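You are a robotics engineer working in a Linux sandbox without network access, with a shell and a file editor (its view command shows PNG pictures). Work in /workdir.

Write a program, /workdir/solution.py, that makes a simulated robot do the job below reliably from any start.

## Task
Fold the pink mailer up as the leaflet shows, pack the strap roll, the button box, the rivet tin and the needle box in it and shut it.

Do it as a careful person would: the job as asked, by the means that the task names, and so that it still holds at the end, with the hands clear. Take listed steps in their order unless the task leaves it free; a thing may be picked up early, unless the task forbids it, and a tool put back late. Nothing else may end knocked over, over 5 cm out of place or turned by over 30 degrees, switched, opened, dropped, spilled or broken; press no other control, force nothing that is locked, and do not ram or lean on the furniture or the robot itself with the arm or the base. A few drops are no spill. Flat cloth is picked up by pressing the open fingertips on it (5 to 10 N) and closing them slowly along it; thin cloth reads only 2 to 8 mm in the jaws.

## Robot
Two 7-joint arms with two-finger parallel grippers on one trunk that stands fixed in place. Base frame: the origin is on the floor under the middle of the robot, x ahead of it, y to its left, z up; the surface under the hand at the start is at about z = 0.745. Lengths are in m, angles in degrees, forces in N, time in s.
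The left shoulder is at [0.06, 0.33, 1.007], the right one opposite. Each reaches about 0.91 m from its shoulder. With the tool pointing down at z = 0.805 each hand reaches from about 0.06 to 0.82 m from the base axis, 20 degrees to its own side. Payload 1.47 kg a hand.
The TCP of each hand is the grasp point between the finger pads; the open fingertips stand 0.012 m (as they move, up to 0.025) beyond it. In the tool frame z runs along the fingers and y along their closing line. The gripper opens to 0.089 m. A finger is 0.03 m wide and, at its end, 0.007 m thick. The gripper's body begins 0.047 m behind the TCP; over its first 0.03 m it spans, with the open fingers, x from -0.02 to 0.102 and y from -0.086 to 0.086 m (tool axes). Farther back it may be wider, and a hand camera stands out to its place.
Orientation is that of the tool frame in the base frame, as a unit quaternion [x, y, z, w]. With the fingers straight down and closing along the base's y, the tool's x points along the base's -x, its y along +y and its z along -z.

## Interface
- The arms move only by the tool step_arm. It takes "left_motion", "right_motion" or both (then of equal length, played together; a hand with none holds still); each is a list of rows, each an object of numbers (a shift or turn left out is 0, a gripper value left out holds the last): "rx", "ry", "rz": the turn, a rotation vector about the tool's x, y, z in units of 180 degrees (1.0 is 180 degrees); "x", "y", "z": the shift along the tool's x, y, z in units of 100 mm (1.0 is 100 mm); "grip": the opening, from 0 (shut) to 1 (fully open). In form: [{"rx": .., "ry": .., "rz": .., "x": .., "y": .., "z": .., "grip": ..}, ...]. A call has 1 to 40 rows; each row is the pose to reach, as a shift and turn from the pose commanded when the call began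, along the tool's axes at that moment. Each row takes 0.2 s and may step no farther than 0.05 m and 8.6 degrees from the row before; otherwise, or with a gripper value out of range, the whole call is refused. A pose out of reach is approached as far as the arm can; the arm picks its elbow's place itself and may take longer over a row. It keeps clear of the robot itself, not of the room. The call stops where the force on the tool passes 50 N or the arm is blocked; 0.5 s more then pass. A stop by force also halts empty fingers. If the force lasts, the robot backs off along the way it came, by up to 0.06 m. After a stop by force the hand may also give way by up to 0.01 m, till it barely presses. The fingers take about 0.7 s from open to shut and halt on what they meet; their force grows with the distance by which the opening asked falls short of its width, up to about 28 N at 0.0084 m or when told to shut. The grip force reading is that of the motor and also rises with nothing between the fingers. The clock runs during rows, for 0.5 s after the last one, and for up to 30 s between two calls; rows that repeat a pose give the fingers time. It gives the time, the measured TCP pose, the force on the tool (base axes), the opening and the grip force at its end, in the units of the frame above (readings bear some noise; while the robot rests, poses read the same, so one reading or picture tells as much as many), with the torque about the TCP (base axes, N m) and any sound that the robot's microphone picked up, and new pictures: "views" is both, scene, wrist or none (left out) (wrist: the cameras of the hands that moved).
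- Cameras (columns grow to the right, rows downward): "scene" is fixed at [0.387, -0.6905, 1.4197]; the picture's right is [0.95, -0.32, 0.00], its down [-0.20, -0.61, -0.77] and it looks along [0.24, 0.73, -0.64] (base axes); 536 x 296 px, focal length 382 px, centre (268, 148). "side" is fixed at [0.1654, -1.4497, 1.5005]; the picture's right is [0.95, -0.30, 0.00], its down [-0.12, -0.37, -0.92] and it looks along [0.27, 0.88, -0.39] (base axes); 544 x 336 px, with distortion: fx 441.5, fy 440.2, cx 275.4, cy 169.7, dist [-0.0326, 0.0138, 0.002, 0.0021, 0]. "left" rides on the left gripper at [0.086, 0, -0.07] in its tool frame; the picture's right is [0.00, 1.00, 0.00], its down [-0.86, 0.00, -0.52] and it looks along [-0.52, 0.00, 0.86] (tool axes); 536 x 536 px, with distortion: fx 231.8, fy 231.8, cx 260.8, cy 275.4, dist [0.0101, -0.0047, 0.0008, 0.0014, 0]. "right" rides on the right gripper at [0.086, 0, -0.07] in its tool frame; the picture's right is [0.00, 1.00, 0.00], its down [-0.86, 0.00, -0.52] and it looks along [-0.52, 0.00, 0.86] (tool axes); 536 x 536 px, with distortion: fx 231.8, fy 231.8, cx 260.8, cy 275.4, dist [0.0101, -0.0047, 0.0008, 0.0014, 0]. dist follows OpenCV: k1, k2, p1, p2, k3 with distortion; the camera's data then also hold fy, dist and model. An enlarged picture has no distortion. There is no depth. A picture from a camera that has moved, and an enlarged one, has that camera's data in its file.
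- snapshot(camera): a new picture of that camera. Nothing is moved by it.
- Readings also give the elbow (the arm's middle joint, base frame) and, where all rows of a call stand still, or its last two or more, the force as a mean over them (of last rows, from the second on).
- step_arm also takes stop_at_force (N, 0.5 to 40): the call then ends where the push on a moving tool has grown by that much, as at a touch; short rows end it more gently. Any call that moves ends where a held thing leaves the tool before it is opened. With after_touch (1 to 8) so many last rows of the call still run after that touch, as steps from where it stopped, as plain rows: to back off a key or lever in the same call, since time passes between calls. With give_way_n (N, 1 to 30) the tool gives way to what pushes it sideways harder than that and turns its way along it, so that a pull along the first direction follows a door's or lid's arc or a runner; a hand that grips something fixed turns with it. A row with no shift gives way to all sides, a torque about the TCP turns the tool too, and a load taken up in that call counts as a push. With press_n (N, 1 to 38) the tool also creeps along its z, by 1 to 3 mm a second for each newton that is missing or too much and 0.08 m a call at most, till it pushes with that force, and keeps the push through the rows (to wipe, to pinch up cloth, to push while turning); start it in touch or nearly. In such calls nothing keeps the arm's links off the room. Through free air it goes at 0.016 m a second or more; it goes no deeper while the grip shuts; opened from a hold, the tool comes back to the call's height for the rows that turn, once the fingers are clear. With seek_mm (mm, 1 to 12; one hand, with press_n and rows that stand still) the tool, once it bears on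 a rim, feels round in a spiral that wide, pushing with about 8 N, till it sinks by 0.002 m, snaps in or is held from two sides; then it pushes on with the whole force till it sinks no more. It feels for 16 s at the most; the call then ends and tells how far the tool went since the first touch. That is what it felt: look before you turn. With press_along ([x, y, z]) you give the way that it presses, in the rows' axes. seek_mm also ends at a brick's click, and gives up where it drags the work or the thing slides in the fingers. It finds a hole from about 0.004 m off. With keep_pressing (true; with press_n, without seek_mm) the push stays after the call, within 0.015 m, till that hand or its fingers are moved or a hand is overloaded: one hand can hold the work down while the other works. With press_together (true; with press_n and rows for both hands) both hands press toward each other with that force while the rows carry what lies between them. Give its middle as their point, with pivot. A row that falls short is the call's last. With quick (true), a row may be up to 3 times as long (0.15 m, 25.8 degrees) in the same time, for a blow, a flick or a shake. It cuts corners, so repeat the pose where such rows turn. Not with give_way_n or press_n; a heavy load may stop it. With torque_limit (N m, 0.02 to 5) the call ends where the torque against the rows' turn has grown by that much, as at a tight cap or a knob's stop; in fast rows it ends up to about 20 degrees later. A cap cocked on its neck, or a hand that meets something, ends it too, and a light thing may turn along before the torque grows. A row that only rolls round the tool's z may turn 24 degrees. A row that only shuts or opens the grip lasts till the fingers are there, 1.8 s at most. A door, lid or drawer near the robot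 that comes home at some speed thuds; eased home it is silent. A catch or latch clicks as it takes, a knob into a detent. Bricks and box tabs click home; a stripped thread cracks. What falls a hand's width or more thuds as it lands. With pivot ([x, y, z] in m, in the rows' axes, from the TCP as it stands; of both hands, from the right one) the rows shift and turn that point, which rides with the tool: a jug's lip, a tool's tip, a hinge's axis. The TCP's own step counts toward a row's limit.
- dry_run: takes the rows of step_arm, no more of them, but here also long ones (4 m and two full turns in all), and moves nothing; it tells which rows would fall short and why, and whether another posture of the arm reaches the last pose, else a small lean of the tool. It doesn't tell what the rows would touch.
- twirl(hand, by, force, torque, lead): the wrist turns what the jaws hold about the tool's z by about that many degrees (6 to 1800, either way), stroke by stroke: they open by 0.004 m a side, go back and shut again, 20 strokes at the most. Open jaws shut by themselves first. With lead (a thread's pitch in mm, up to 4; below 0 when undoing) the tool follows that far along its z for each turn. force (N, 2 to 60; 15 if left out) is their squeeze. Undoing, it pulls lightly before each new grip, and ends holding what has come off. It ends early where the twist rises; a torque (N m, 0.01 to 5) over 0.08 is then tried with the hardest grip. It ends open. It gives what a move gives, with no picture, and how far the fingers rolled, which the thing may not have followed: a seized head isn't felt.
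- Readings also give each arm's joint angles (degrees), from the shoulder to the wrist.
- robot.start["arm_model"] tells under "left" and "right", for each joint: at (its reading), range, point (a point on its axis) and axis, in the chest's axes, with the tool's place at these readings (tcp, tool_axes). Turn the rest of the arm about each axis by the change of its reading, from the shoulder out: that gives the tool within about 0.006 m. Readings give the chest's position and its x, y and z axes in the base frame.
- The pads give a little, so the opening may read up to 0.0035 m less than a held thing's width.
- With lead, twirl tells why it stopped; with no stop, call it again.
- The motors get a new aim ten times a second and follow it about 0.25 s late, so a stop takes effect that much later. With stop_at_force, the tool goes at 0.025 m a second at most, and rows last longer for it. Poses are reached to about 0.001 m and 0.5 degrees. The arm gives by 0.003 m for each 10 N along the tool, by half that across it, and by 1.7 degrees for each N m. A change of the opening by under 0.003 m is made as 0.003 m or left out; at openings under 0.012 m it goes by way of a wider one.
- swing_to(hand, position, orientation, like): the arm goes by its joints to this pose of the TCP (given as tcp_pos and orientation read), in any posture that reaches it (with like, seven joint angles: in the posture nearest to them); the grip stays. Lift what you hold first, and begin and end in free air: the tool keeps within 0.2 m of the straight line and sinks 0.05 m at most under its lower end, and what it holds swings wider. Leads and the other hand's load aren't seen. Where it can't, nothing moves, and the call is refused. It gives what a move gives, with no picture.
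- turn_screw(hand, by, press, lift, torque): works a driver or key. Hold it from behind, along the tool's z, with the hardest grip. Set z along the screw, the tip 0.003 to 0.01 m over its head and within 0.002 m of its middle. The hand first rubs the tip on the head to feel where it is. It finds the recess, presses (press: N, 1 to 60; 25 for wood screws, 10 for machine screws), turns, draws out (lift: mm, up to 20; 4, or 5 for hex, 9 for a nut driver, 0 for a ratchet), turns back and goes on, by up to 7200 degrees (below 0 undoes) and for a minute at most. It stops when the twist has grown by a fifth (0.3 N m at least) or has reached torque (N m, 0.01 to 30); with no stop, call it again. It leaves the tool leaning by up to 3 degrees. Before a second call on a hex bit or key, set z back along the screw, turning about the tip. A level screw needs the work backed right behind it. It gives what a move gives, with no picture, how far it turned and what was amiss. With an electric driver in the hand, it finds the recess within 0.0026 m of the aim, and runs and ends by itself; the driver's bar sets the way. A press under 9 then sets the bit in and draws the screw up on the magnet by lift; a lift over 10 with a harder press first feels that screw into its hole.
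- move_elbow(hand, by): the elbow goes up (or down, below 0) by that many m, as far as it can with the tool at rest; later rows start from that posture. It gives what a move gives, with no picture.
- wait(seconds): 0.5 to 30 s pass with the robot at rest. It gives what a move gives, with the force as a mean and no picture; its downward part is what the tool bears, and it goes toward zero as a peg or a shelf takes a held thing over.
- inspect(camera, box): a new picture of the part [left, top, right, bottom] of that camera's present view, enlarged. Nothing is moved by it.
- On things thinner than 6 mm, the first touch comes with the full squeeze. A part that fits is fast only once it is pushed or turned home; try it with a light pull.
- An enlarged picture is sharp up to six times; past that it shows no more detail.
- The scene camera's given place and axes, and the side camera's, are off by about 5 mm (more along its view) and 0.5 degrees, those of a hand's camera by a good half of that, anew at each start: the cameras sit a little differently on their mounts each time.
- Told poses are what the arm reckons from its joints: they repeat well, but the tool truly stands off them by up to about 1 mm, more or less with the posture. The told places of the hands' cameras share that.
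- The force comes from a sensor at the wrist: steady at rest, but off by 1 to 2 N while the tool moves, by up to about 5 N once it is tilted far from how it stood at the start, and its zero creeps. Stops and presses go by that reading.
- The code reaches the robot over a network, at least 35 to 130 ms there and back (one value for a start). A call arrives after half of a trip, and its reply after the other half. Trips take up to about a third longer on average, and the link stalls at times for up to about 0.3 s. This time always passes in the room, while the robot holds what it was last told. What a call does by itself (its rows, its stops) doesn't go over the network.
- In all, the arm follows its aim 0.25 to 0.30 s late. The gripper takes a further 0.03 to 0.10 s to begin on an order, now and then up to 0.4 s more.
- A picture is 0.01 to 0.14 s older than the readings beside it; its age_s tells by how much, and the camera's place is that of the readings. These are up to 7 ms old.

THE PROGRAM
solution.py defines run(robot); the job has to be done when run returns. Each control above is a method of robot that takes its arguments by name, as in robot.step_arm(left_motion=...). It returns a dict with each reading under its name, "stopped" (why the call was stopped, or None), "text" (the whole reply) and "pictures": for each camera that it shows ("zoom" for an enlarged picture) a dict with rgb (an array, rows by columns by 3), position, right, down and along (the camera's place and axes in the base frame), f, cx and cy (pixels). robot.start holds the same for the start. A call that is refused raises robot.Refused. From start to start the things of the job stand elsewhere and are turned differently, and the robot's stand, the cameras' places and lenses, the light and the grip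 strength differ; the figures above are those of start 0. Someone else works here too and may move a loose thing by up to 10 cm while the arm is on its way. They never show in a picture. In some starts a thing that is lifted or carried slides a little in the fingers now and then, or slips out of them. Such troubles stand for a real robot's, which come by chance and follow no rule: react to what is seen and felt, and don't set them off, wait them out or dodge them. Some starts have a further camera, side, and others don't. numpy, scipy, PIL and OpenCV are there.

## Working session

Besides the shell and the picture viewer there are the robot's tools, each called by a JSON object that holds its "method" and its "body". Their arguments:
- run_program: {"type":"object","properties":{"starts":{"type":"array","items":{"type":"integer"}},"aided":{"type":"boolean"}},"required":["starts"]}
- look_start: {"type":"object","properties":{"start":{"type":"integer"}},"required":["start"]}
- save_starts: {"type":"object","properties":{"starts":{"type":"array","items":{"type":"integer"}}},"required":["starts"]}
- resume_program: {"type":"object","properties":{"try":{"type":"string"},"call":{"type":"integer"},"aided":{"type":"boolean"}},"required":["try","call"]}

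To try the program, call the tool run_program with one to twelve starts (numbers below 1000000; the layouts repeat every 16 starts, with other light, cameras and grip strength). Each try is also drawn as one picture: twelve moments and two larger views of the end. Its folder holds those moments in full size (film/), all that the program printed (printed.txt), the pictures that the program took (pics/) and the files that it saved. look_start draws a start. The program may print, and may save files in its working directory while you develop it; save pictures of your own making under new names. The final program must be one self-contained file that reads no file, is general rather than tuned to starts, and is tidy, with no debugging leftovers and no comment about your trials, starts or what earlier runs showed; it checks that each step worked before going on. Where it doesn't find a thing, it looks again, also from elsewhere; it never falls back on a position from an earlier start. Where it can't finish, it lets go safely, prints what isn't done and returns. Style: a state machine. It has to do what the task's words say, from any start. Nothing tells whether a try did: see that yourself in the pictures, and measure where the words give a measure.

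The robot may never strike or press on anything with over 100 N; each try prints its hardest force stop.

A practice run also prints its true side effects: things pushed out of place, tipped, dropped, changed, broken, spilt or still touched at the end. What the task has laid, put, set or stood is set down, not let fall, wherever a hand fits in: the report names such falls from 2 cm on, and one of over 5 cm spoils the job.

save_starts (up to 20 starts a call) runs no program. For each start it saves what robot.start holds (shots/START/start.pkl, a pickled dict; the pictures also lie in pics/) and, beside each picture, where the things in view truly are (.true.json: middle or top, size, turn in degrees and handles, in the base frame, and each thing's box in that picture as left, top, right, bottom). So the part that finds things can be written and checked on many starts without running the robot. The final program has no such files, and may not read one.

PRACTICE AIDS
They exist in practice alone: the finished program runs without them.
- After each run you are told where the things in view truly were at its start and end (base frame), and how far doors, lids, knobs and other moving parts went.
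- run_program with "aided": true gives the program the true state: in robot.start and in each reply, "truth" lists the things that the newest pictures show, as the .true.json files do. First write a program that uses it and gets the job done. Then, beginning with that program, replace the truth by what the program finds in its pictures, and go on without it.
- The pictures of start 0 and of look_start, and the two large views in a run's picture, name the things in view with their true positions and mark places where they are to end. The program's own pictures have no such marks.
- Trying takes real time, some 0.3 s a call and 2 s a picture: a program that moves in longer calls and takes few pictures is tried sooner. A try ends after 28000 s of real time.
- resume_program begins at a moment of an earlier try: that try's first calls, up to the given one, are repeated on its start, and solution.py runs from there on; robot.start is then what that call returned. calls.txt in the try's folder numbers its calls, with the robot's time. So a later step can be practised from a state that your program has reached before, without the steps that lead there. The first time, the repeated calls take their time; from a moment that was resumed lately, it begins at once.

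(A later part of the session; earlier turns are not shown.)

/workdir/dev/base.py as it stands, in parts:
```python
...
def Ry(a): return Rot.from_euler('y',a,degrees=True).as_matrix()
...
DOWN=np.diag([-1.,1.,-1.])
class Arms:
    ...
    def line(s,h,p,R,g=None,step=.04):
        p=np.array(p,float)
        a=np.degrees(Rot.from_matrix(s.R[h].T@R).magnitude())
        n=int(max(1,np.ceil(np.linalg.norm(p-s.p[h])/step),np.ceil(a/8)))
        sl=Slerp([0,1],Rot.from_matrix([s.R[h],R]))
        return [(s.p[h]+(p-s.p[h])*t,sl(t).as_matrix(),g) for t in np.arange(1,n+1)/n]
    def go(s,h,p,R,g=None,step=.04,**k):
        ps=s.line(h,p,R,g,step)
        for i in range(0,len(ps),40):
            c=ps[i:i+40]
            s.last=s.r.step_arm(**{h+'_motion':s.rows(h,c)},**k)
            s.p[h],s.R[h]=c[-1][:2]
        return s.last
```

{"method": "run_program", "body": {"starts": [0], "aided": true}}

```text
start 0: the program ran to its end; ended at 14 s after 14 calls; force stops 0; side effects: order box lid is still touched; picture: runs/002_start0/film.png
truly, at the start (base frame, m): pink mailer middle [0.556, 0.065, 0.746], turned -90.0 degrees; strap roll middle [0.654, 0.399, 0.76], turned -93.0 degrees; pink mailer inside top [0.56, 0.065, 0.748], turned -90.0 degrees; button box middle [0.565, 0.408, 0.759], turned -99.0 degrees; rivet tin middle [0.653, -0.275, 0.759], turned -88.0 degrees; needle box middle [0.563, -0.274, 0.758], turned -93.0 degrees; pink mailer left front ear middle [0.464, 0.188, 0.746], turned to -0.0 degrees (shut 90.0, open 0.0); pink mailer front wall middle [0.463, 0.065, 0.746], turned to 0.0 degrees (shut 90.0, open 0.0); pink mailer left outer wall middle [0.556, 0.195, 0.746], turned to 0.0 degrees (shut 90.0, open 0.0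); pink mailer left wall top middle [0.556, 0.23, 0.746], turned to 0.0 degrees (shut 90.0, open 0.0); pink mailer right front ear middle [0.464, -0.057, 0.746], turned to -0.0 degrees (shut 90.0, open 0.0); pink mailer left inner wall middle [0.556, 0.264, 0.746], turned to 0.0 degrees (shut 90.0, open 0.0); pink mailer right inner wall middle [0.555, -0.134, 0.746], turned to 0.0 degrees (shut 90.0, open 0.0); pink mailer right wall top middle [0.556, -0.1, 0.746], turned to 0.0 degrees (shut 90.0, open 0.0); pink mailer right outer wall middle [0.556, -0.065, 0.746], turned to 0.0 degrees (shut 90.0, open 0.0); pink mailer left back ear middle [0.647, 0.187, 0.746], turned to 0.0 degrees (shut 90.0, open 0.0)
truly, at the end (base frame, m): pink mailer middle [0.568, 0.069, 0.747], turned -89.0 degrees; strap roll middle [0.654, 0.399, 0.76], turned -93.0 degrees; pink mailer inside top [0.572, 0.069, 0.748], turned -89.0 degrees; button box middle [0.565, 0.408, 0.759], turned -99.0 degrees; rivet tin middle [0.653, -0.275, 0.759], turned -88.0 degrees; needle box middle [0.563, -0.274, 0.758], turned -93.0 degrees; pink mailer tuck flap middle [0.84, 0.074, 0.746], turned to 0.3 degrees (shut 90.0, open 0.0); pink mailer lid middle [0.753, 0.072, 0.746], turned to -0.1 degrees (shut 90.0, open 0.0); pink mailer right lid wing middle [0.756, -0.038, 0.746], turned to 0.2 degrees (shut 90.0, open 0.0); pink mailer back wall middle [0.661, 0.071, 0.747], turned to -0.0 degrees (shut 90.0, open 0.0); pink mailer left lid wing middle [0.752, 0.183, 0.747], turned to 0.1 degrees (shut 90.0, open 0.0); pink mailer right back ear middle [0.662, -0.052, 0.747], turned to 0.3 degrees (shut 90.0, open 0.0); pink mailer left back ear middle [0.658, 0.193, 0.747], turned to 0.2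 degrees (shut 90.0, open 0.0); pink mailer right outer wall middle [0.571, -0.061, 0.747], turned to 0.0 degrees (shut 90.0, open 0.0); mailer leaflet middle [1.074, 0.054, 0.878], turned -93.0 degrees; pink mailer right wall top middle [0.572, -0.096, 0.747], turned to -0.0 degrees (shut 90.0, open 0.0)
truly, parts that move: pink mailer left front ear turns from 90 (shut) to 0 (open) degrees: -0 at the start, -0 to -0 on the way, -0 at the end; pink mailer front wall turns from 90 (shut) to 0 (open) degrees: 0 at the start, 0 to 0 on the way, 0 at the end; pink mailer left outer wall turns from 90 (shut) to 0 (open) degrees: 0 at the start, 0 to 0 on the way, -0 at the end; pink mailer left wall top turns from 90 (shut) to 0 (open) degrees: 0 at the start, 0 to 0 on the way, 0 at the end; pink mailer right front ear turns from 90 (shut) to 0 (open) degrees: -0 at the start, -0 to -0 on the way, -0 at the end; pink mailer left inner wall turns from 90 (shut) to 0 (open) degrees: 0 at the start, 0 to 0 on the way, 0 at the end; pink mailer right inner wall turns from 90 (shut) to 0 (open) degrees: 0 at the start, 0 to 0 on the way, 0 at the end; pink mailer right wall top turns from 90 (shut) to 0 (open) degrees: 0 at the start, 0 to 0 on the way, -0 at the end
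01]
left_contact_force: [-0.3, 0.0, 0.4]
left_torque: [-0.01, -0.03, 0.01]
left_width: 0.0888
left_grasp_force: 0.1
left_joint angles: [62.9, -37.6, -45.4, 115.5, -25.7, 92.7, -157.2]
left_elbow: [0.0252, 0.4799, 1.2619]
right_tcp_pos: [0.6912, 0.0448, 0.9976]
right_orientation: [0.0, 0.98, 0.002, 0.199]
right_contact_force: [-0.5, -0.9, 0.0]
right_torque: [0.12, -0.06, 0.05]
right_width: 0.0888
right_grasp_force: 0.0
right_joint angles: [59.9, 48.6, -47.8, 61.0, 25.9, 61.4, -158.4]
right_elbow: [0.216, -0.139, 1.1742]
right joints allow a turn about the tool's z of: [340.0, -20.0]
chest position: [-0.0001, -0.0001, 1.0071]
chest axes: [[1.0, 0.0, 0.0002], [0.0, 1.0, 0.0], [-0.0002, 0.0, 1.0]]
time: 6.7
left_tcp_pos: [0.4203, 0.3498, 1.1]
left_orientation: [0.0, 1.0, 0.0, -0.001]
left_contact_force: [-0.1, 0.1, 0.0]
left_torque: [-0.01, -0.02, 0.01]
left_width: 0.0888
left_grasp_force: 0.0
left_joint angles: [62.9, -37.6, -45.4, 115.5, -25.7, 92.7, -157.1]
left_elbow: [0.0252, 0.4799, 1.2619]
right_tcp_pos: [0.6674, 0.0447, 1.0219]
right_orientation: [-0.001, 0.996, -0.001, 0.093]
right_contact_force: [-0.5, -0.2, -0.1]
right_torque: [0.02, -0.07, 0.0]
right_width: 0.0888
right_grasp_force: 0.1
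right_joint angles: [42.2, 59.1, -39.2, 24.5, 28.7, 91.5, -154.0]
right_elbow: [0.2841, -0.1721, 1.1233]
right hand out of reach, approached as far as the arm can: row 2 (row 2: the arm is stretched; short by 0.005 m and 2.0 degrees)
right joints allow a turn about the tool's z of: [330.0, -20.0]
chest position: [0.0001, -0.0002, 1.0071]
chest axes: [[1.0, -0.0001, 0.0], [0.0001, 1.0, 0.0], [0.0, 0.0, 1.0]]
time: 14.0
left_tcp_pos: [0.4191, 0.3495, 1.1004]
left_orientation: [0.0, 1.0, 0.0, -0.001]
left_contact_force: [0.0, 0.4, 0.4]
left_mean force: [-0.3, 0.11, 0.09]
left_torque: [-0.06, 0.01, 0.01]
left_width: 0.0888
left_grasp_force: 0.1
left_joint angles: [62.9, -37.6, -45.4, 115.5, -25.7, 92.7, -157.1]
left_elbow: [0.0252, 0.4799, 1.2619]
right_tcp_pos: [0.799, 0.0488, 0.7766]
right_orientation: [-0.002, 0.946, 0.004, 0.324]
right_contact_force: [-2.0, -4.5, 32.9]
right_mean force: [-7.35, -5.46, 30.0]
right_torque: [-0.15, -0.09, 0.0]
right_width: 0.0129
right_grasp_force: 11.8
right_joint angles: [46.1, 81.4, -41.8, 42.3, 26.9, 32.1, -150.5]
right_elbow: [0.29, -0.1409, 1.012]
right joints allow a turn about the tool's z of: [330.0, -30.0]
chest position: [-0.0008, -0.0002, 1.0069]
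chest axes: [[1.0, 0.0, 0.0009], [0.0, 1.0, 0.0002], [-0.0009, -0.0002, 1.0]]
```

```bash
cd /workdir; ls -R runs/002_start0; cat runs/002_start0/calls.txt; head -c 9000 runs/002_start0/printed.txt | tail -c 5500
```

```text
runs/002_start0:
calls.txt
film
film.png
pics
printed.txt
solution.py

runs/002_start0/film:
00_0s.png
01_4s.png
02_4s.png
03_6s.png
04_7s.png
05_7s.png
06_8s.png
07_8s.png
08_11s.png
09_14s.png
10_14s.png
11_14s.png

runs/002_start0/pics:
000_left.json
000_left.png
000_right.json
000_right.png
000_scene.json
000_scene.png
000_side.json
000_side.png
002_right.json
002_right.png
002_scene.json
002_scene.png
003_zoom.json
003_zoom.png
004_right.json
004_right.png
004_scene.json
004_scene.png
005_zoom.json
005_zoom.png
006_right.json
006_right.png
006_scene.json
006_scene.png
007_zoom.json
007_zoom.png
008_right.json
008_right.png
008_scene.json
008_scene.png
009_zoom.json
009_zoom.png
010_right.json
010_right.png
010_scene.json
010_scene.png
011_zoom.json
011_zoom.png
012_right.json
012_right.png
012_scene.json
012_scene.png
013_zoom.json
013_zoom.png
014_zoom.json
014_zoom.png
1 1.6 s step_arm
2 4.2 s step_arm
3 4.3 s inspect
4 5.5 s step_arm
5 5.5 s inspect
6 6.7 s step_arm
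7 6.7 s inspect
8 8.4 s step_arm
9 8.4 s inspect
10 10.6 s step_arm
11 10.6 s inspect
12 14.0 s step_arm
13 14.1 s inspect
14 14.1 s inspect
ched as far as the arm can: row 9 (row 9: the arm is stretched; short by 0.032 m and 2.0 degrees)
right joints allow a turn about the tool's z of: [330.0, -20.0]
chest position: [0.0001, -0.0001, 1.0071]
chest axes: [[1.0, 0.0, 0.0], [0.0, 1.0, 0.0], [0.0, 0.0, 1.0]]
[{'name': 'pink mailer', 'centre': [0.556, 0.065, 0.746], 'size': [0.196, 0.123, 0.003], 'yaw': -90.0, 'tilt': 0, 'foot_top_z': [0.745, 0.748]}, {'name': 'strap roll', 'centre': [0.654, 0.399, 0.76], 'size': [0.052, 0.052, 0.02], 'yaw': -93.0, 'tilt': 0, 'foot_top_z': [0.75, 0.77]}, {'name': 'pink mailer inside', 'top': [0.56, 0.065, 0.748], 'size': [0.152, 0.096], 'yaw': -90.0}, {'name': 'button box', 'centre': [0.565, 0.408, 0.759], 'size': [0.06, 0.04, 0.018], 'yaw': -99.0, 'tilt': 0, 'foot_top_z': [0.75, 0.768]}, {'name': 'rivet tin', 'centre': [0.653, -0.275, 0.759], 'size': [0.05, 0.05, 0.018], 'yaw': -88.0, 'tilt': 0, 'foot_top_z': [0.75, 0.768]}, {'name': 'needle box', 'centre': [0.563, -0.274, 0.758], 'size': [0.075, 0.03, 0.017], 'yaw': -93.0, 'tilt': 0, 'foot_top_z': [0.75, 0.767]}, {'name': 'pink mailer back wall', 'centre': [0.649, 0.065, 0.746], 'moves': 'turns', 'axis': [0.0, -1.0, 0.0], 'pivot': [0.617, 0.065, 0.746], 'now': -0.0, 'shut_open': [90.0, 0.0]}, {'name': 'pink mailer lid', 'centre': [0.74, 0.065, 0.746], 'moves': 'turns', 'axis': [0.0, -1.0, 0.0], 'pivot': [0.68, 0.065, 0.746], 'now': -0.0, 'shut_open': [90.0, 0.0]}, {'name': 'pink mailer right back ear', 'centre': [0.647, -0.057, 0.746], 'handles': [[0.643, -0.079, 0.746]], 'moves': 'turns', 'axis': [-1.0, 0.0, 0.0], 'pivot': [0.649, -0.03, 0.746], 'now': 0.0, 'shut_open': [90.0, 0.0]}, {'name':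 'pink mailer right lid wing', 'centre': [0.741, -0.045, 0.746], 'handles': [[0.754, -0.068, 0.746]], 'moves': 'turns', 'axis': [-1.0, 0.0, 0.0], 'pivot': [0.738, -0.022, 0.746], 'now': 0.0, 'shut_open': [90.0, 0.0]}, {'name': 'pink mailer left back ear', 'centre': [0.647, 0.187, 0.746], 'handles': [[0.643, 0.209, 0.746]], 'moves': 'turns', 'axis': [1.0, 0.0, 0.0], 'pivot': [0.649, 0.16, 0.746], 'now': 0.0, 'shut_open': [90.0, 0.0]}, {'name': 'pink mailer left lid wing', 'centre': [0.741, 0.175, 0.746], 'handles': [[0.754, 0.198, 0.746]], 'moves': 'turns', 'axis': [1.0, 0.0, 0.0], 'pivot': [0.738, 0.152, 0.746], 'now': 0.0, 'shut_open': [90.0, 0.0]}, {'name': 'pink mailer tuck flap', 'centre': [0.828, 0.065, 0.746], 'handles': [[0.848, 0.065, 0.746]], 'moves': 'turns', 'axis': [0.0, -1.0, 0.0], 'pivot': [0.8, 0.065, 0.746], 'now': -0.0, 'shut_open': [90.0, 0.0]}, {'name': 'pink mailer right outer wall', 'centre': [0.556, -0.065, 0.746], 'moves': 'turns', 'axis': [-1.0, 0.0, 0.0], 'pivot': [0.556, -0.033, 0.746], 'now': 0.0, 'shut_open': [90.0, 0.0]}, {'name': 'pink mailer right wall top', 'centre': [0.556, -0.1, 0.746], 'moves': 'turns', 'axis': [-1.0, 0.0, 0.0], 'pivot': [0.556, -0.096, 0.746], 'now': 0.0, 'shut_open': [90.0, 0.0]}, {'name': 'pink mailer left outer wall', 'centre': [0.556, 0.195, 0.746], 'moves': 'turns', 'axis': [1.0, 0.0, 0.0], 'pivot': [0.556, 0.163, 0.746], 'now': 0.0, 'shut_open': [90.0, 0.0]}]
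time: 5.5
left_tcp_pos: [0.4199, 0.35, 1.1001]
left_orientation: [0.0, 1.0, 0.0, -0.001]
left_contact_force: [-0.3, 0.0, 0.4]
left_torque: [-0.01, -0.03, 0.01]
left_width: 0.0888
left_grasp_force: 0.1
left_joint angles: [62.9, -37.6, -45.4, 115.5, -25.7, 92.7, -157.2]
left_elbow: [0.0252, 0.4799, 1.2619]
right_tcp_pos: [0.6912, 0.0448, 0.9976]
right_orientation: [0.0, 0.98, 0.002, 0.199]
right_contact_force: [-0.5, -0.9, 0.0]
right_torque: [0.12, -0.06, 0.05]
right_width: 0.0888
right_grasp_force: 0.0
right_joint angles: [59.9, 48.6, -47.8, 61.0, 25.9, 61.4, -158.4]
right_elbow: [0.216, -0.139, 1.1742]
right joints allow a turn about the tool's z of: [340.0, -20.0]
chest position: [-0.0001, -0.0001, 1.0071]
chest axes: [[1.0, 0.0, 0.0002], [0.0, 1.0, 0.0], [-0.0002, 0.0, 1.0]]
time: 6.7
left_tcp_pos: [0.4203, 0.3498, 1.1]
left_orientation: [0.0, 1.0, 0.0, -0.001]
left_contact_force: [-0.1, 0.1, 0.0]
left_torque: [-0.01, -0.02, 0.01]
left_width: 0.0888
left_grasp_force: 0.0
left_joint angles: [62.9, -37.6, -45.4, 115.5, -25.7, 92.7, -157.1]
left_elbow: [0.0252, 0.4799, 1.2619]
right_tcp_pos: [0.6674, 0.0447, 1.0219]
right_orientation: [-0.001, 0.996, -0.001, 0.093]
right_contact_force: [-0.5, -0.2, -0.1]
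right_torque: [0.02, -0.07, 0.0]
right_width: 0.0888
right_grasp_force: 0.1
right_joint angles: [42.2, 59.1, -39.2, 24.5, 28.7, 91.5, -154.0]
right_elbow: [0.2841, -0.1721, 1.1233]
right hand out of reach, approached as far as the arm can: row 2 (row 2: the arm is stretched; short by 0.005 m and 2.0 degrees)
right joints allow a turn about the tool's z of: [330.0, -20.0]
chest position: [0.0001, -0.0002, 1.0071]
chest axes: [[1.0, -0.0001, 0.0], [0.0001, 1.0, 0.0], [0.0, 0.0, 1.0]]
time: 14.0
left_tcp_pos: [0.4191, 0.3495, 1.1004]
left_orientation: [0.0, 1.0, 0.0, -0.001]
left_contact_force: [0.0, 0.4, 0.4]
left_mean force: [-0.3, 0.11, 0.09]
left_torque: [-0.06, 0.01, 0.01]
left_width: 0.0888
left_grasp_force: 0.1
left_joint angles: [62.9, -37.6, -45.4, 115.5, -25.7, 92.7, -157.1]
left_elbow: [0.0252, 0.4799, 1.2619]
right_tcp_pos: [0.799, 0.0488, 0.7766]
right_orientation: [-0.002, 0.946, 0.004, 0.324]
right_contact_force: [-2.0, -4.5, 32.9]
right_mean force: [-7.35, -5.46, 30.0]
right_torque: [-0.15, -0.09, 0.0]
right_width: 0.0129
right_grasp_force: 11.8
right_joint angles: [46.1, 81.4, -41.8, 42.3, 26.9, 32.1, -150.5]
right_elbow: [0.29, -0.1409, 1.
```

View /workdir/runs/002_start0/film.png

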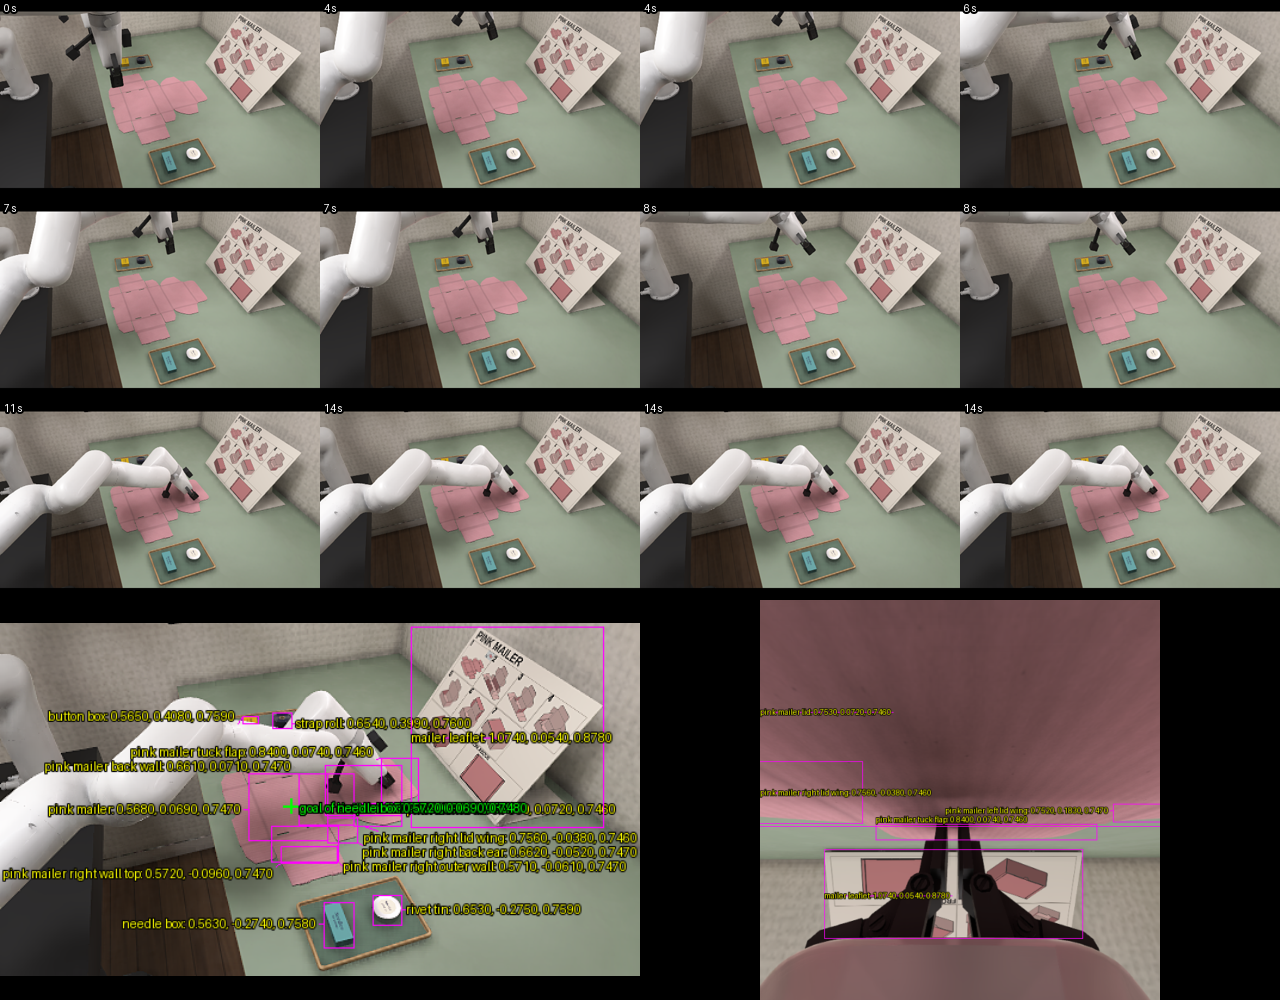

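View /workdir/runs/002_start0/pics/009_zoom.png

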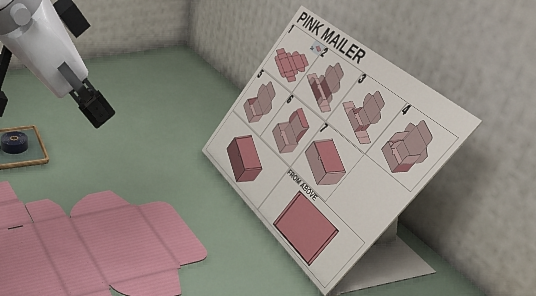

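View /workdir/runs/002_start0/pics/008_right.png

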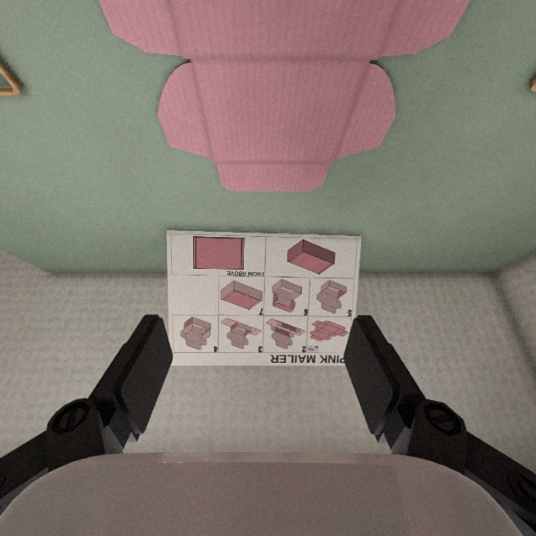

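```bash
cd /workdir; python3 - <<'E'
s=open('dev/base.py').read()
s=s.replace("            s.p[h],s.R[h]=c[-1][:2]\n","""            s.p[h],s.R[h]=c[-1][:2]
            if s.last['stopped'] or 'out of reach' in s.last['text']:
                print('SHORT',s.last['stopped'],[l for l in s.last['text'].split('\\n') if 'reach' in l])
                s.p[h]=np.array(s.last[h+'_tcp_pos']);s.R[h]=Rot.from_quat(s.last[h+'_orientation']).as_matrix()
                break
""")
open('dev/base.py','w').write(s)
E
cat dev/base.py > solution.py; cat >> solution.py <<'E'
def run(robot):
    A=Arms(robot)
    robot.inspect(camera='right',box=[165,220,365,420])
    robot.inspect(camera='right',box=[262,275,362,375])
    robot.inspect(camera='right',box=[168,275,268,375])
    robot.inspect(camera='right',box=[262,220,362,320])
    robot.inspect(camera='right',box=[168,220,268,320])
    robot.inspect(camera='right',box=[262,312,312,362])
    r=A.go('right',[.62,.03,1.0],DOWN,views='wrist')
    r=A.go('right',[.60,.03,.9],Ry(20)@DOWN,views='wrist')
    robot.inspect(camera='right',box=[60,150,260,350])
    r=A.go('right',[.56,-.05,.85],Ry(10)@DOWN,views='wrist')
    robot.inspect(camera='right',box=[130,100,390,360])
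E
```

```text
(no output)
```

{"method": "resume_program", "body": {"try": "runs/002_start0", "call": 8, "aided": true}}

```text
start 0: the program ran to its end; ended at 14 s after 11 calls; force stops 0; side effects: none; picture: runs/003_start0/film.png
truly, at the start (base frame, m): pink mailer middle [0.556, 0.065, 0.746], turned -90.0 degrees; strap roll middle [0.654, 0.399, 0.76], turned -93.0 degrees; pink mailer inside top [0.56, 0.065, 0.748], turned -90.0 degrees; button box middle [0.565, 0.408, 0.759], turned -99.0 degrees; rivet tin middle [0.653, -0.275, 0.759], turned -88.0 degrees; needle box middle [0.563, -0.274, 0.758], turned -93.0 degrees; pink mailer left front ear middle [0.464, 0.188, 0.746], turned to -0.0 degrees (shut 90.0, open 0.0); pink mailer front wall middle [0.463, 0.065, 0.746], turned to 0.0 degrees (shut 90.0, open 0.0); pink mailer left outer wall middle [0.556, 0.195, 0.746], turned to 0.0 degrees (shut 90.0, open 0.0); pink mailer left wall top middle [0.556, 0.23, 0.746], turned to 0.0 degrees (shut 90.0, open 0.0); pink mailer right front ear middle [0.464, -0.057, 0.746], turned to -0.0 degrees (shut 90.0, open 0.0); pink mailer left inner wall middle [0.556, 0.264, 0.746], turned to 0.0 degrees (shut 90.0, open 0.0); pink mailer right inner wall middle [0.555, -0.134, 0.746], turned to 0.0 degrees (shut 90.0, open 0.0); pink mailer right wall top middle [0.556, -0.1, 0.746], turned to 0.0 degrees (shut 90.0, open 0.0); pink mailer right outer wall middle [0.556, -0.065, 0.746], turned to 0.0 degrees (shut 90.0, open 0.0); pink mailer left back ear middle [0.647, 0.187, 0.746], turned to 0.0 degrees (shut 90.0, open 0.0)
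truly, at the end (base frame, m): pink mailer middle [0.556, 0.065, 0.746], turned -90.0 degrees; strap roll middle [0.654, 0.399, 0.76], turned -93.0 degrees; pink mailer inside top [0.56, 0.065, 0.748], turned -90.0 degrees; button box middle [0.565, 0.408, 0.759], turned -99.0 degrees; rivet tin middle [0.653, -0.275, 0.759], turned -88.0 degrees; needle box middle [0.563, -0.274, 0.758], turned -93.0 degrees; pink mailer right outer wall middle [0.556, -0.065, 0.746], turned to 0.0 degrees (shut 90.0, open 0.0); pink mailer right wall top middle [0.556, -0.1, 0.746], turned to 0.0 degrees (shut 90.0, open 0.0); pink mailer right inner wall middle [0.555, -0.134, 0.746], turned to 0.0 degrees (shut 90.0, open 0.0); pink mailer right back ear middle [0.647, -0.057, 0.746], turned to 0.0 degrees (shut 90.0, open 0.0); pink mailer right front ear middle [0.464, -0.057, 0.746], turned to -0.0 degrees (shut 90.0, open 0.0); pink mailer back wall middle [0.649, 0.065, 0.746], turned to -0.0 degrees (shut 90.0, open 0.0); pink mailer front wall middle [0.463, 0.065, 0.746], turned to 0.0 degrees (shut 90.0, open 0.0); pink mailer right lid wing middle [0.741, -0.045, 0.746], turned to 0.0 degrees (shut 90.0, open 0.0); pink mailer lid middle [0.74, 0.065, 0.746], turned to -0.0 degrees (shut 90.0, open 0.0); notions tray middle [0.608, -0.274, 0.75], turned -90.0 degrees
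truly, parts that move: pink mailer left front ear turns from 90 (shut) to 0 (open) degrees: -0 at the start, -0 to -0 on the way, -0 at the end; pink mailer front wall turns from 90 (shut) to 0 (open) degrees: 0 at the start, 0 to 0 on the way, 0 at the end; pink mailer left outer wall turns from 90 (shut) to 0 (open) degrees: 0 at the start, 0 to 0 on the way, 0 at the end; pink mailer left wall top turns from 90 (shut) to 0 (open) degrees: 0 at the start, 0 to 0 on the way, 0 at the end; pink mailer right front ear turns from 90 (shut) to 0 (open) degrees: -0 at the start, -0 to -0 on the way, -0 at the end; pink mailer left inner wall turns from 90 (shut) to 0 (open) degrees: 0 at the start, 0 to 0 on the way, 0 at the end; pink mailer right inner wall turns from 90 (shut) to 0 (open) degrees: 0 at the start, 0 to 0 on the way, 0 at the end; pink mailer right wall top turns from 90 (shut) to 0 (open) degrees: 0 at the start, 0 to 0 on the way, 0 at the end
SHORT None ['right hand out of reach, approached as far as the arm can: row 2 (row 2: the arm is stretched; short by 0.011 m and 2.0 degrees)']
```

```bash
cd /workdir; ls runs/003_start0/pics; cat runs/003_start0/calls.txt; cat > dev/mont.py <<'E'
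import sys,cv2,numpy as np
# mont.py cols width [r] files...
a=sys.argv[1:]; c=int(a[0]); w=int(a[1]); a=a[2:]
rot=a[0]=='r'
if rot:a=a[1:]
ims=[]
for f in a:
    i=cv2.imread(f)
    if rot:i=i[::-1,::-1].copy()
    i=cv2.resize(i,(w,int(i.shape[0]*w/i.shape[1])),interpolation=cv2.INTER_CUBIC if w>i.shape[1] else cv2.INTER_AREA)
    cv2.putText(i,f.split('/')[-1][:-4],(3,14),0,.5,(0,255,255),1); ims.append(i)
rows=[]
for k in range(0,len(ims),c):
    r=ims[k:k+c]; h=max(i.shape[0] for i in r)
    o=np.zeros((h,w*c,3),np.uint8)
    for j,i in enumerate(r):o[:i.shape[0],j*w:(j+1)*w]=i
    rows.append(o)
cv2.imwrite('/tmp/m.png',np.vstack(rows))
E
python3 dev/mont.py 2 700 r $(ls runs/003_start0/pics/*zoom.png | head -5 | tail -4)
```

```text
010_right.json
010_right.png
010_scene.json
010_scene.png
011_zoom.json
011_zoom.png
012_zoom.json
012_zoom.png
013_zoom.json
013_zoom.png
014_zoom.json
014_zoom.png
015_zoom.json
015_zoom.png
016_zoom.json
016_zoom.png
017_right.json
017_right.png
018_right.json
018_right.png
019_zoom.json
019_zoom.png
020_right.json
020_right.png
022_zoom.json
022_zoom.png
1 1.6 s step_arm
2 4.2 s step_arm
3 4.3 s inspect
4 5.5 s step_arm
5 5.5 s inspect
6 6.7 s step_arm
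7 6.7 s inspect
8 8.4 s step_arm
9 8.4 s inspect
10 8.5 s inspect
11 8.5 s inspect
12 8.6 s inspect
13 8.7 s inspect
14 8.7 s inspect
15 10.4 s step_arm
16 11.8 s step_arm
17 11.8 s inspect
18 13.4 s step_arm
19 13.4 s inspect
```

View /tmp/m.png

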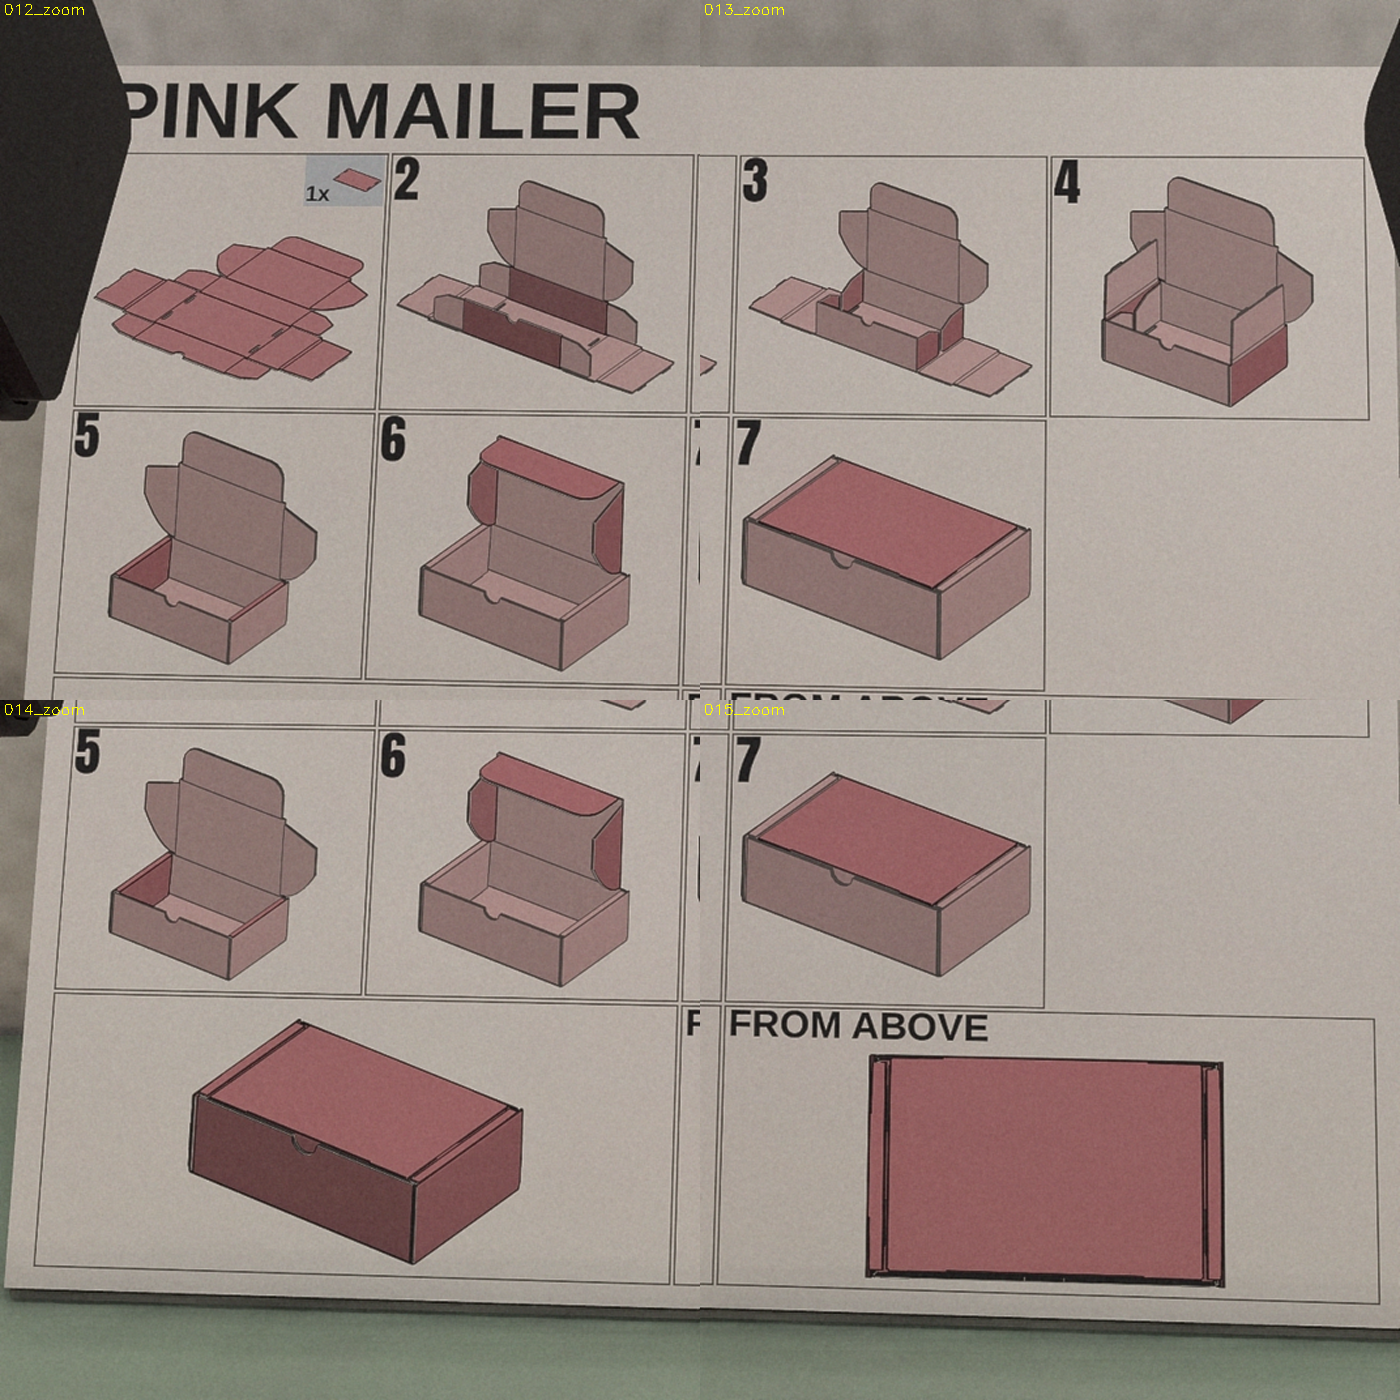

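```bash
cd /workdir; P=runs/003_start0/pics; python3 dev/mont.py 2 700 $P/017_right.png $P/018_right.png $P/019_zoom.png $P/020_right.png $P/022_zoom.png runs/002_start0/pics/013_zoom.png
```

```text
(no output)
```

View /tmp/m.png

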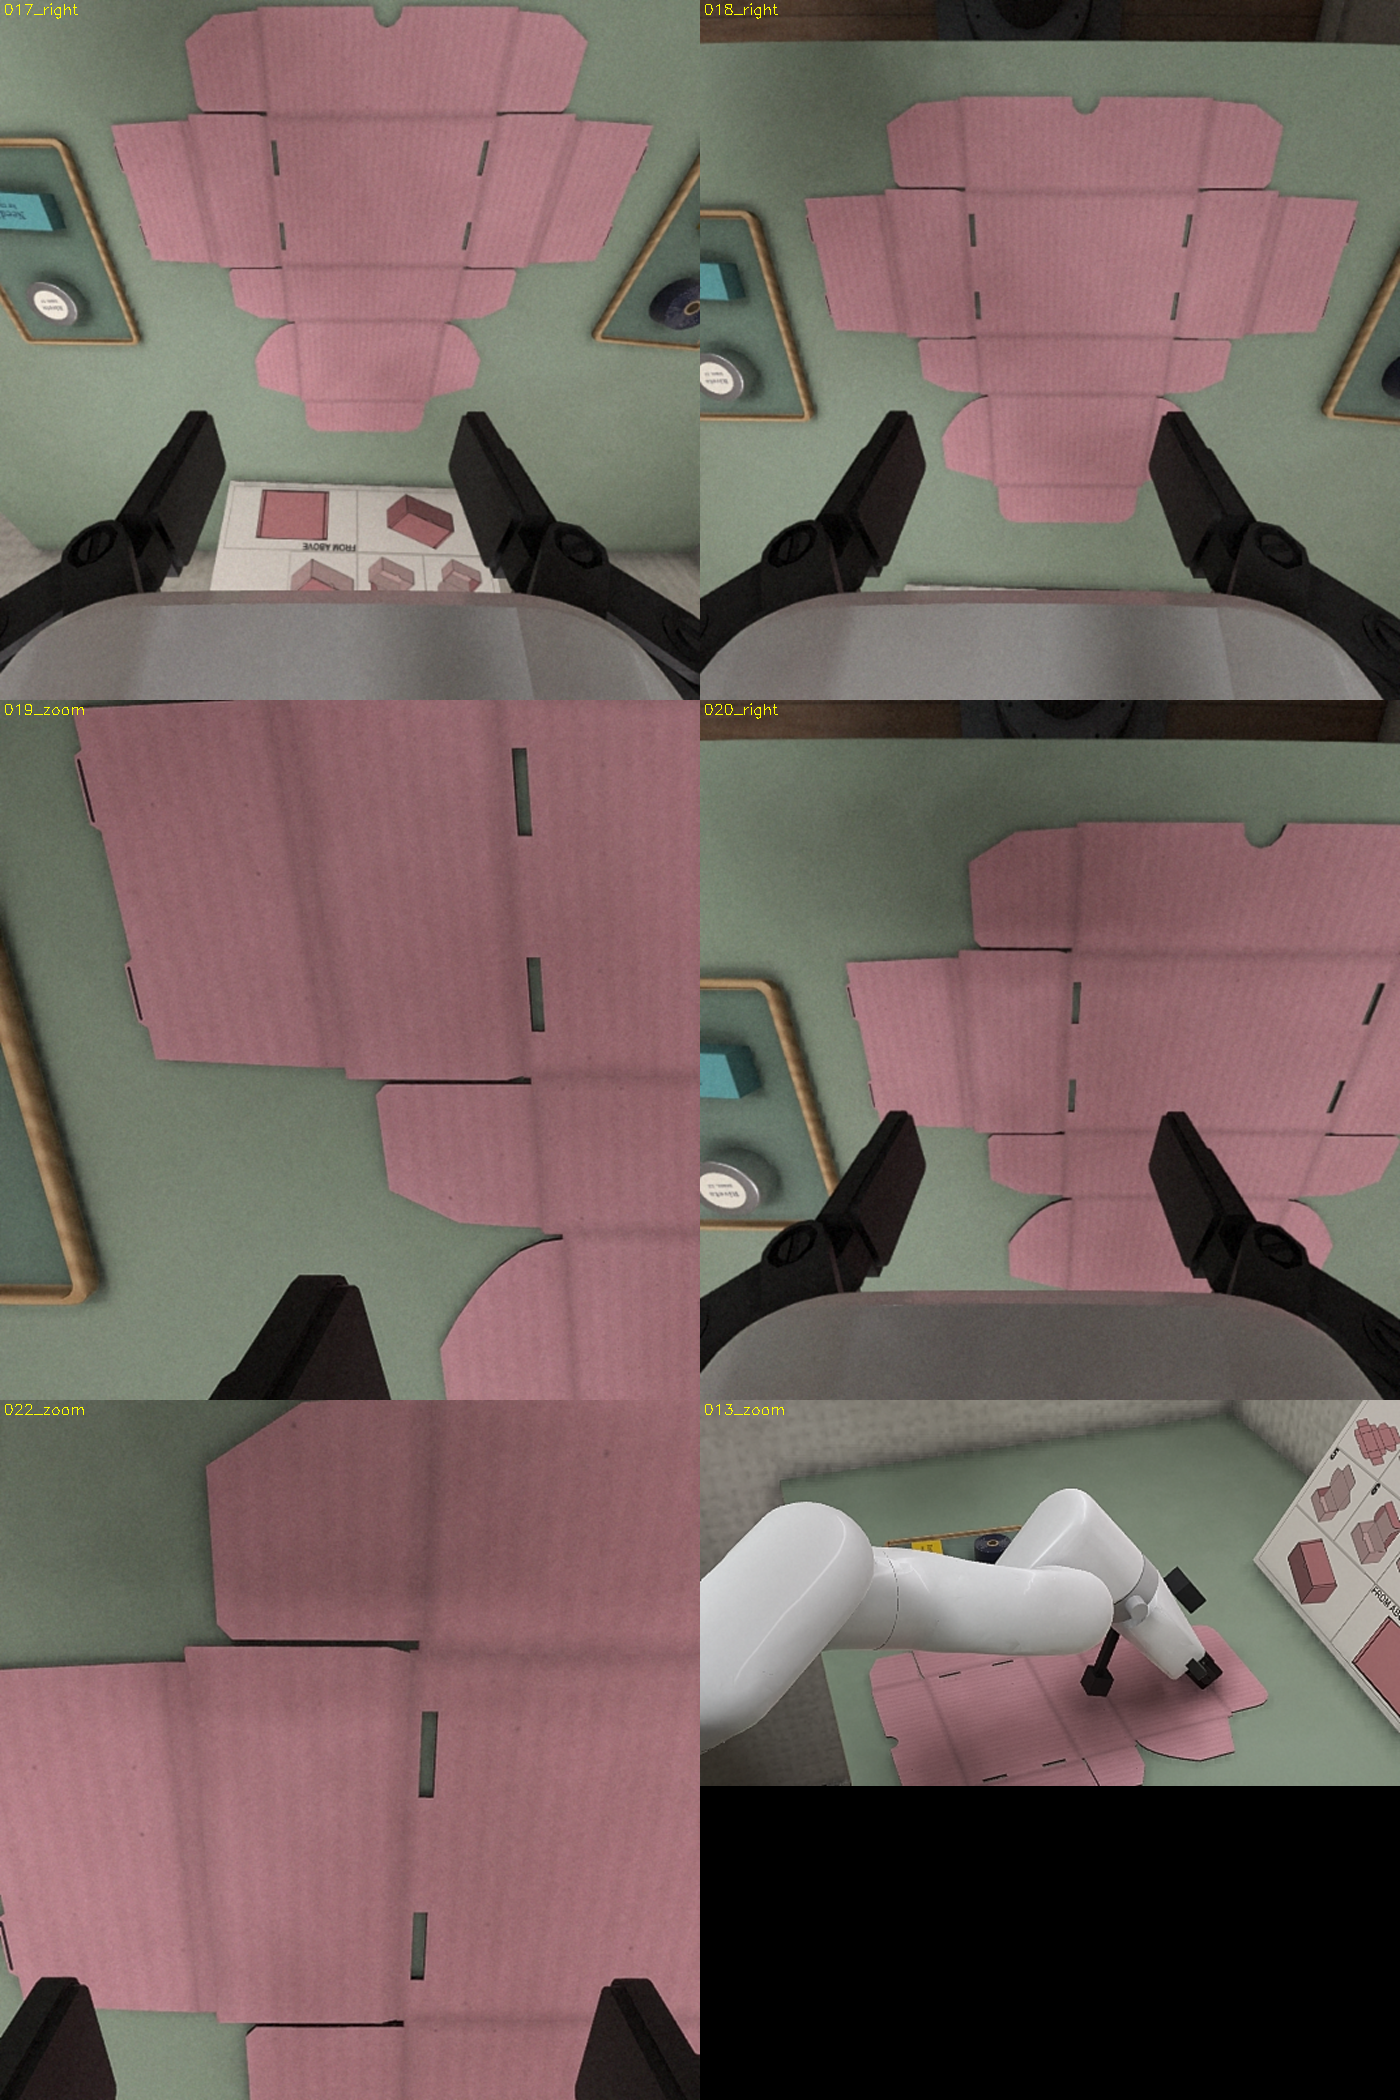

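```bash
cd /workdir; cat > dev/cam.py <<'E'
import cv2,json,numpy as np
def load(f):
    c=json.load(open(f[:-4]+'.json')); c['rgb']=cv2.imread(f)[...,::-1].copy(); return c
def project(c,P):
    d=np.asarray(P,float)-np.array(c['position'])
    z=d@np.array(c['along']); x=d@np.array(c['right'])/z; y=d@np.array(c['down'])/z
    k1,k2,p1,p2,k3=c.get('dist') or [0]*5
    r=x*x+y*y; k=1+k1*r+k2*r*r+k3*r**3
    u=x*k+2*p1*x*y+p2*(r+2*x*x); v=y*k+p1*(r+2*y*y)+2*p2*x*y
    return np.stack([c['f']*u+c['cx'],c.get('fy',c['f'])*v+c['cy']],-1)
E
cat > /tmp/c.py <<'E'
import sys; sys.path.insert(0,'dev')
from cam import *
c=load('runs/003_start0/pics/018_right.png')
s=3
u,v=np.meshgrid(np.arange(-140*s,320*s)/s,np.arange(-250*s,250*s)/s)
P=np.stack([.5556+u/1000,.0653-v/1000,0*u+.748],-1)
q=project(c,P).astype('f4')
im=cv2.remap(c['rgb'],q[...,0]-.5,q[...,1]-.5,cv2.INTER_CUBIC)[...,::-1].copy()
o=im.copy()
for k in range(-140,320,10):
    cv2.line(o,((k+140)*s,0),((k+140)*s,1500),(0,0,0) if k%50 else (255,0,0),1)
for k in range(-250,250,10):
    cv2.line(o,(0,(k+250)*s),(1500,(k+250)*s),(0,0,0) if k%50 else (255,0,0),1)
im=cv2.addWeighted(im,.8,o,.2,0)
for k in range(-100,320,50): cv2.putText(im,str(k),((k+140)*s,12),0,.5,(255,255,255))
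for k in range(-200,250,50): cv2.putText(im,str(-k),(0,(k+250)*s),0,.5,(255,255,255))
cv2.imwrite('/tmp/m.png',im)
E
python3 /tmp/c.py
```

```text
(no output)
```

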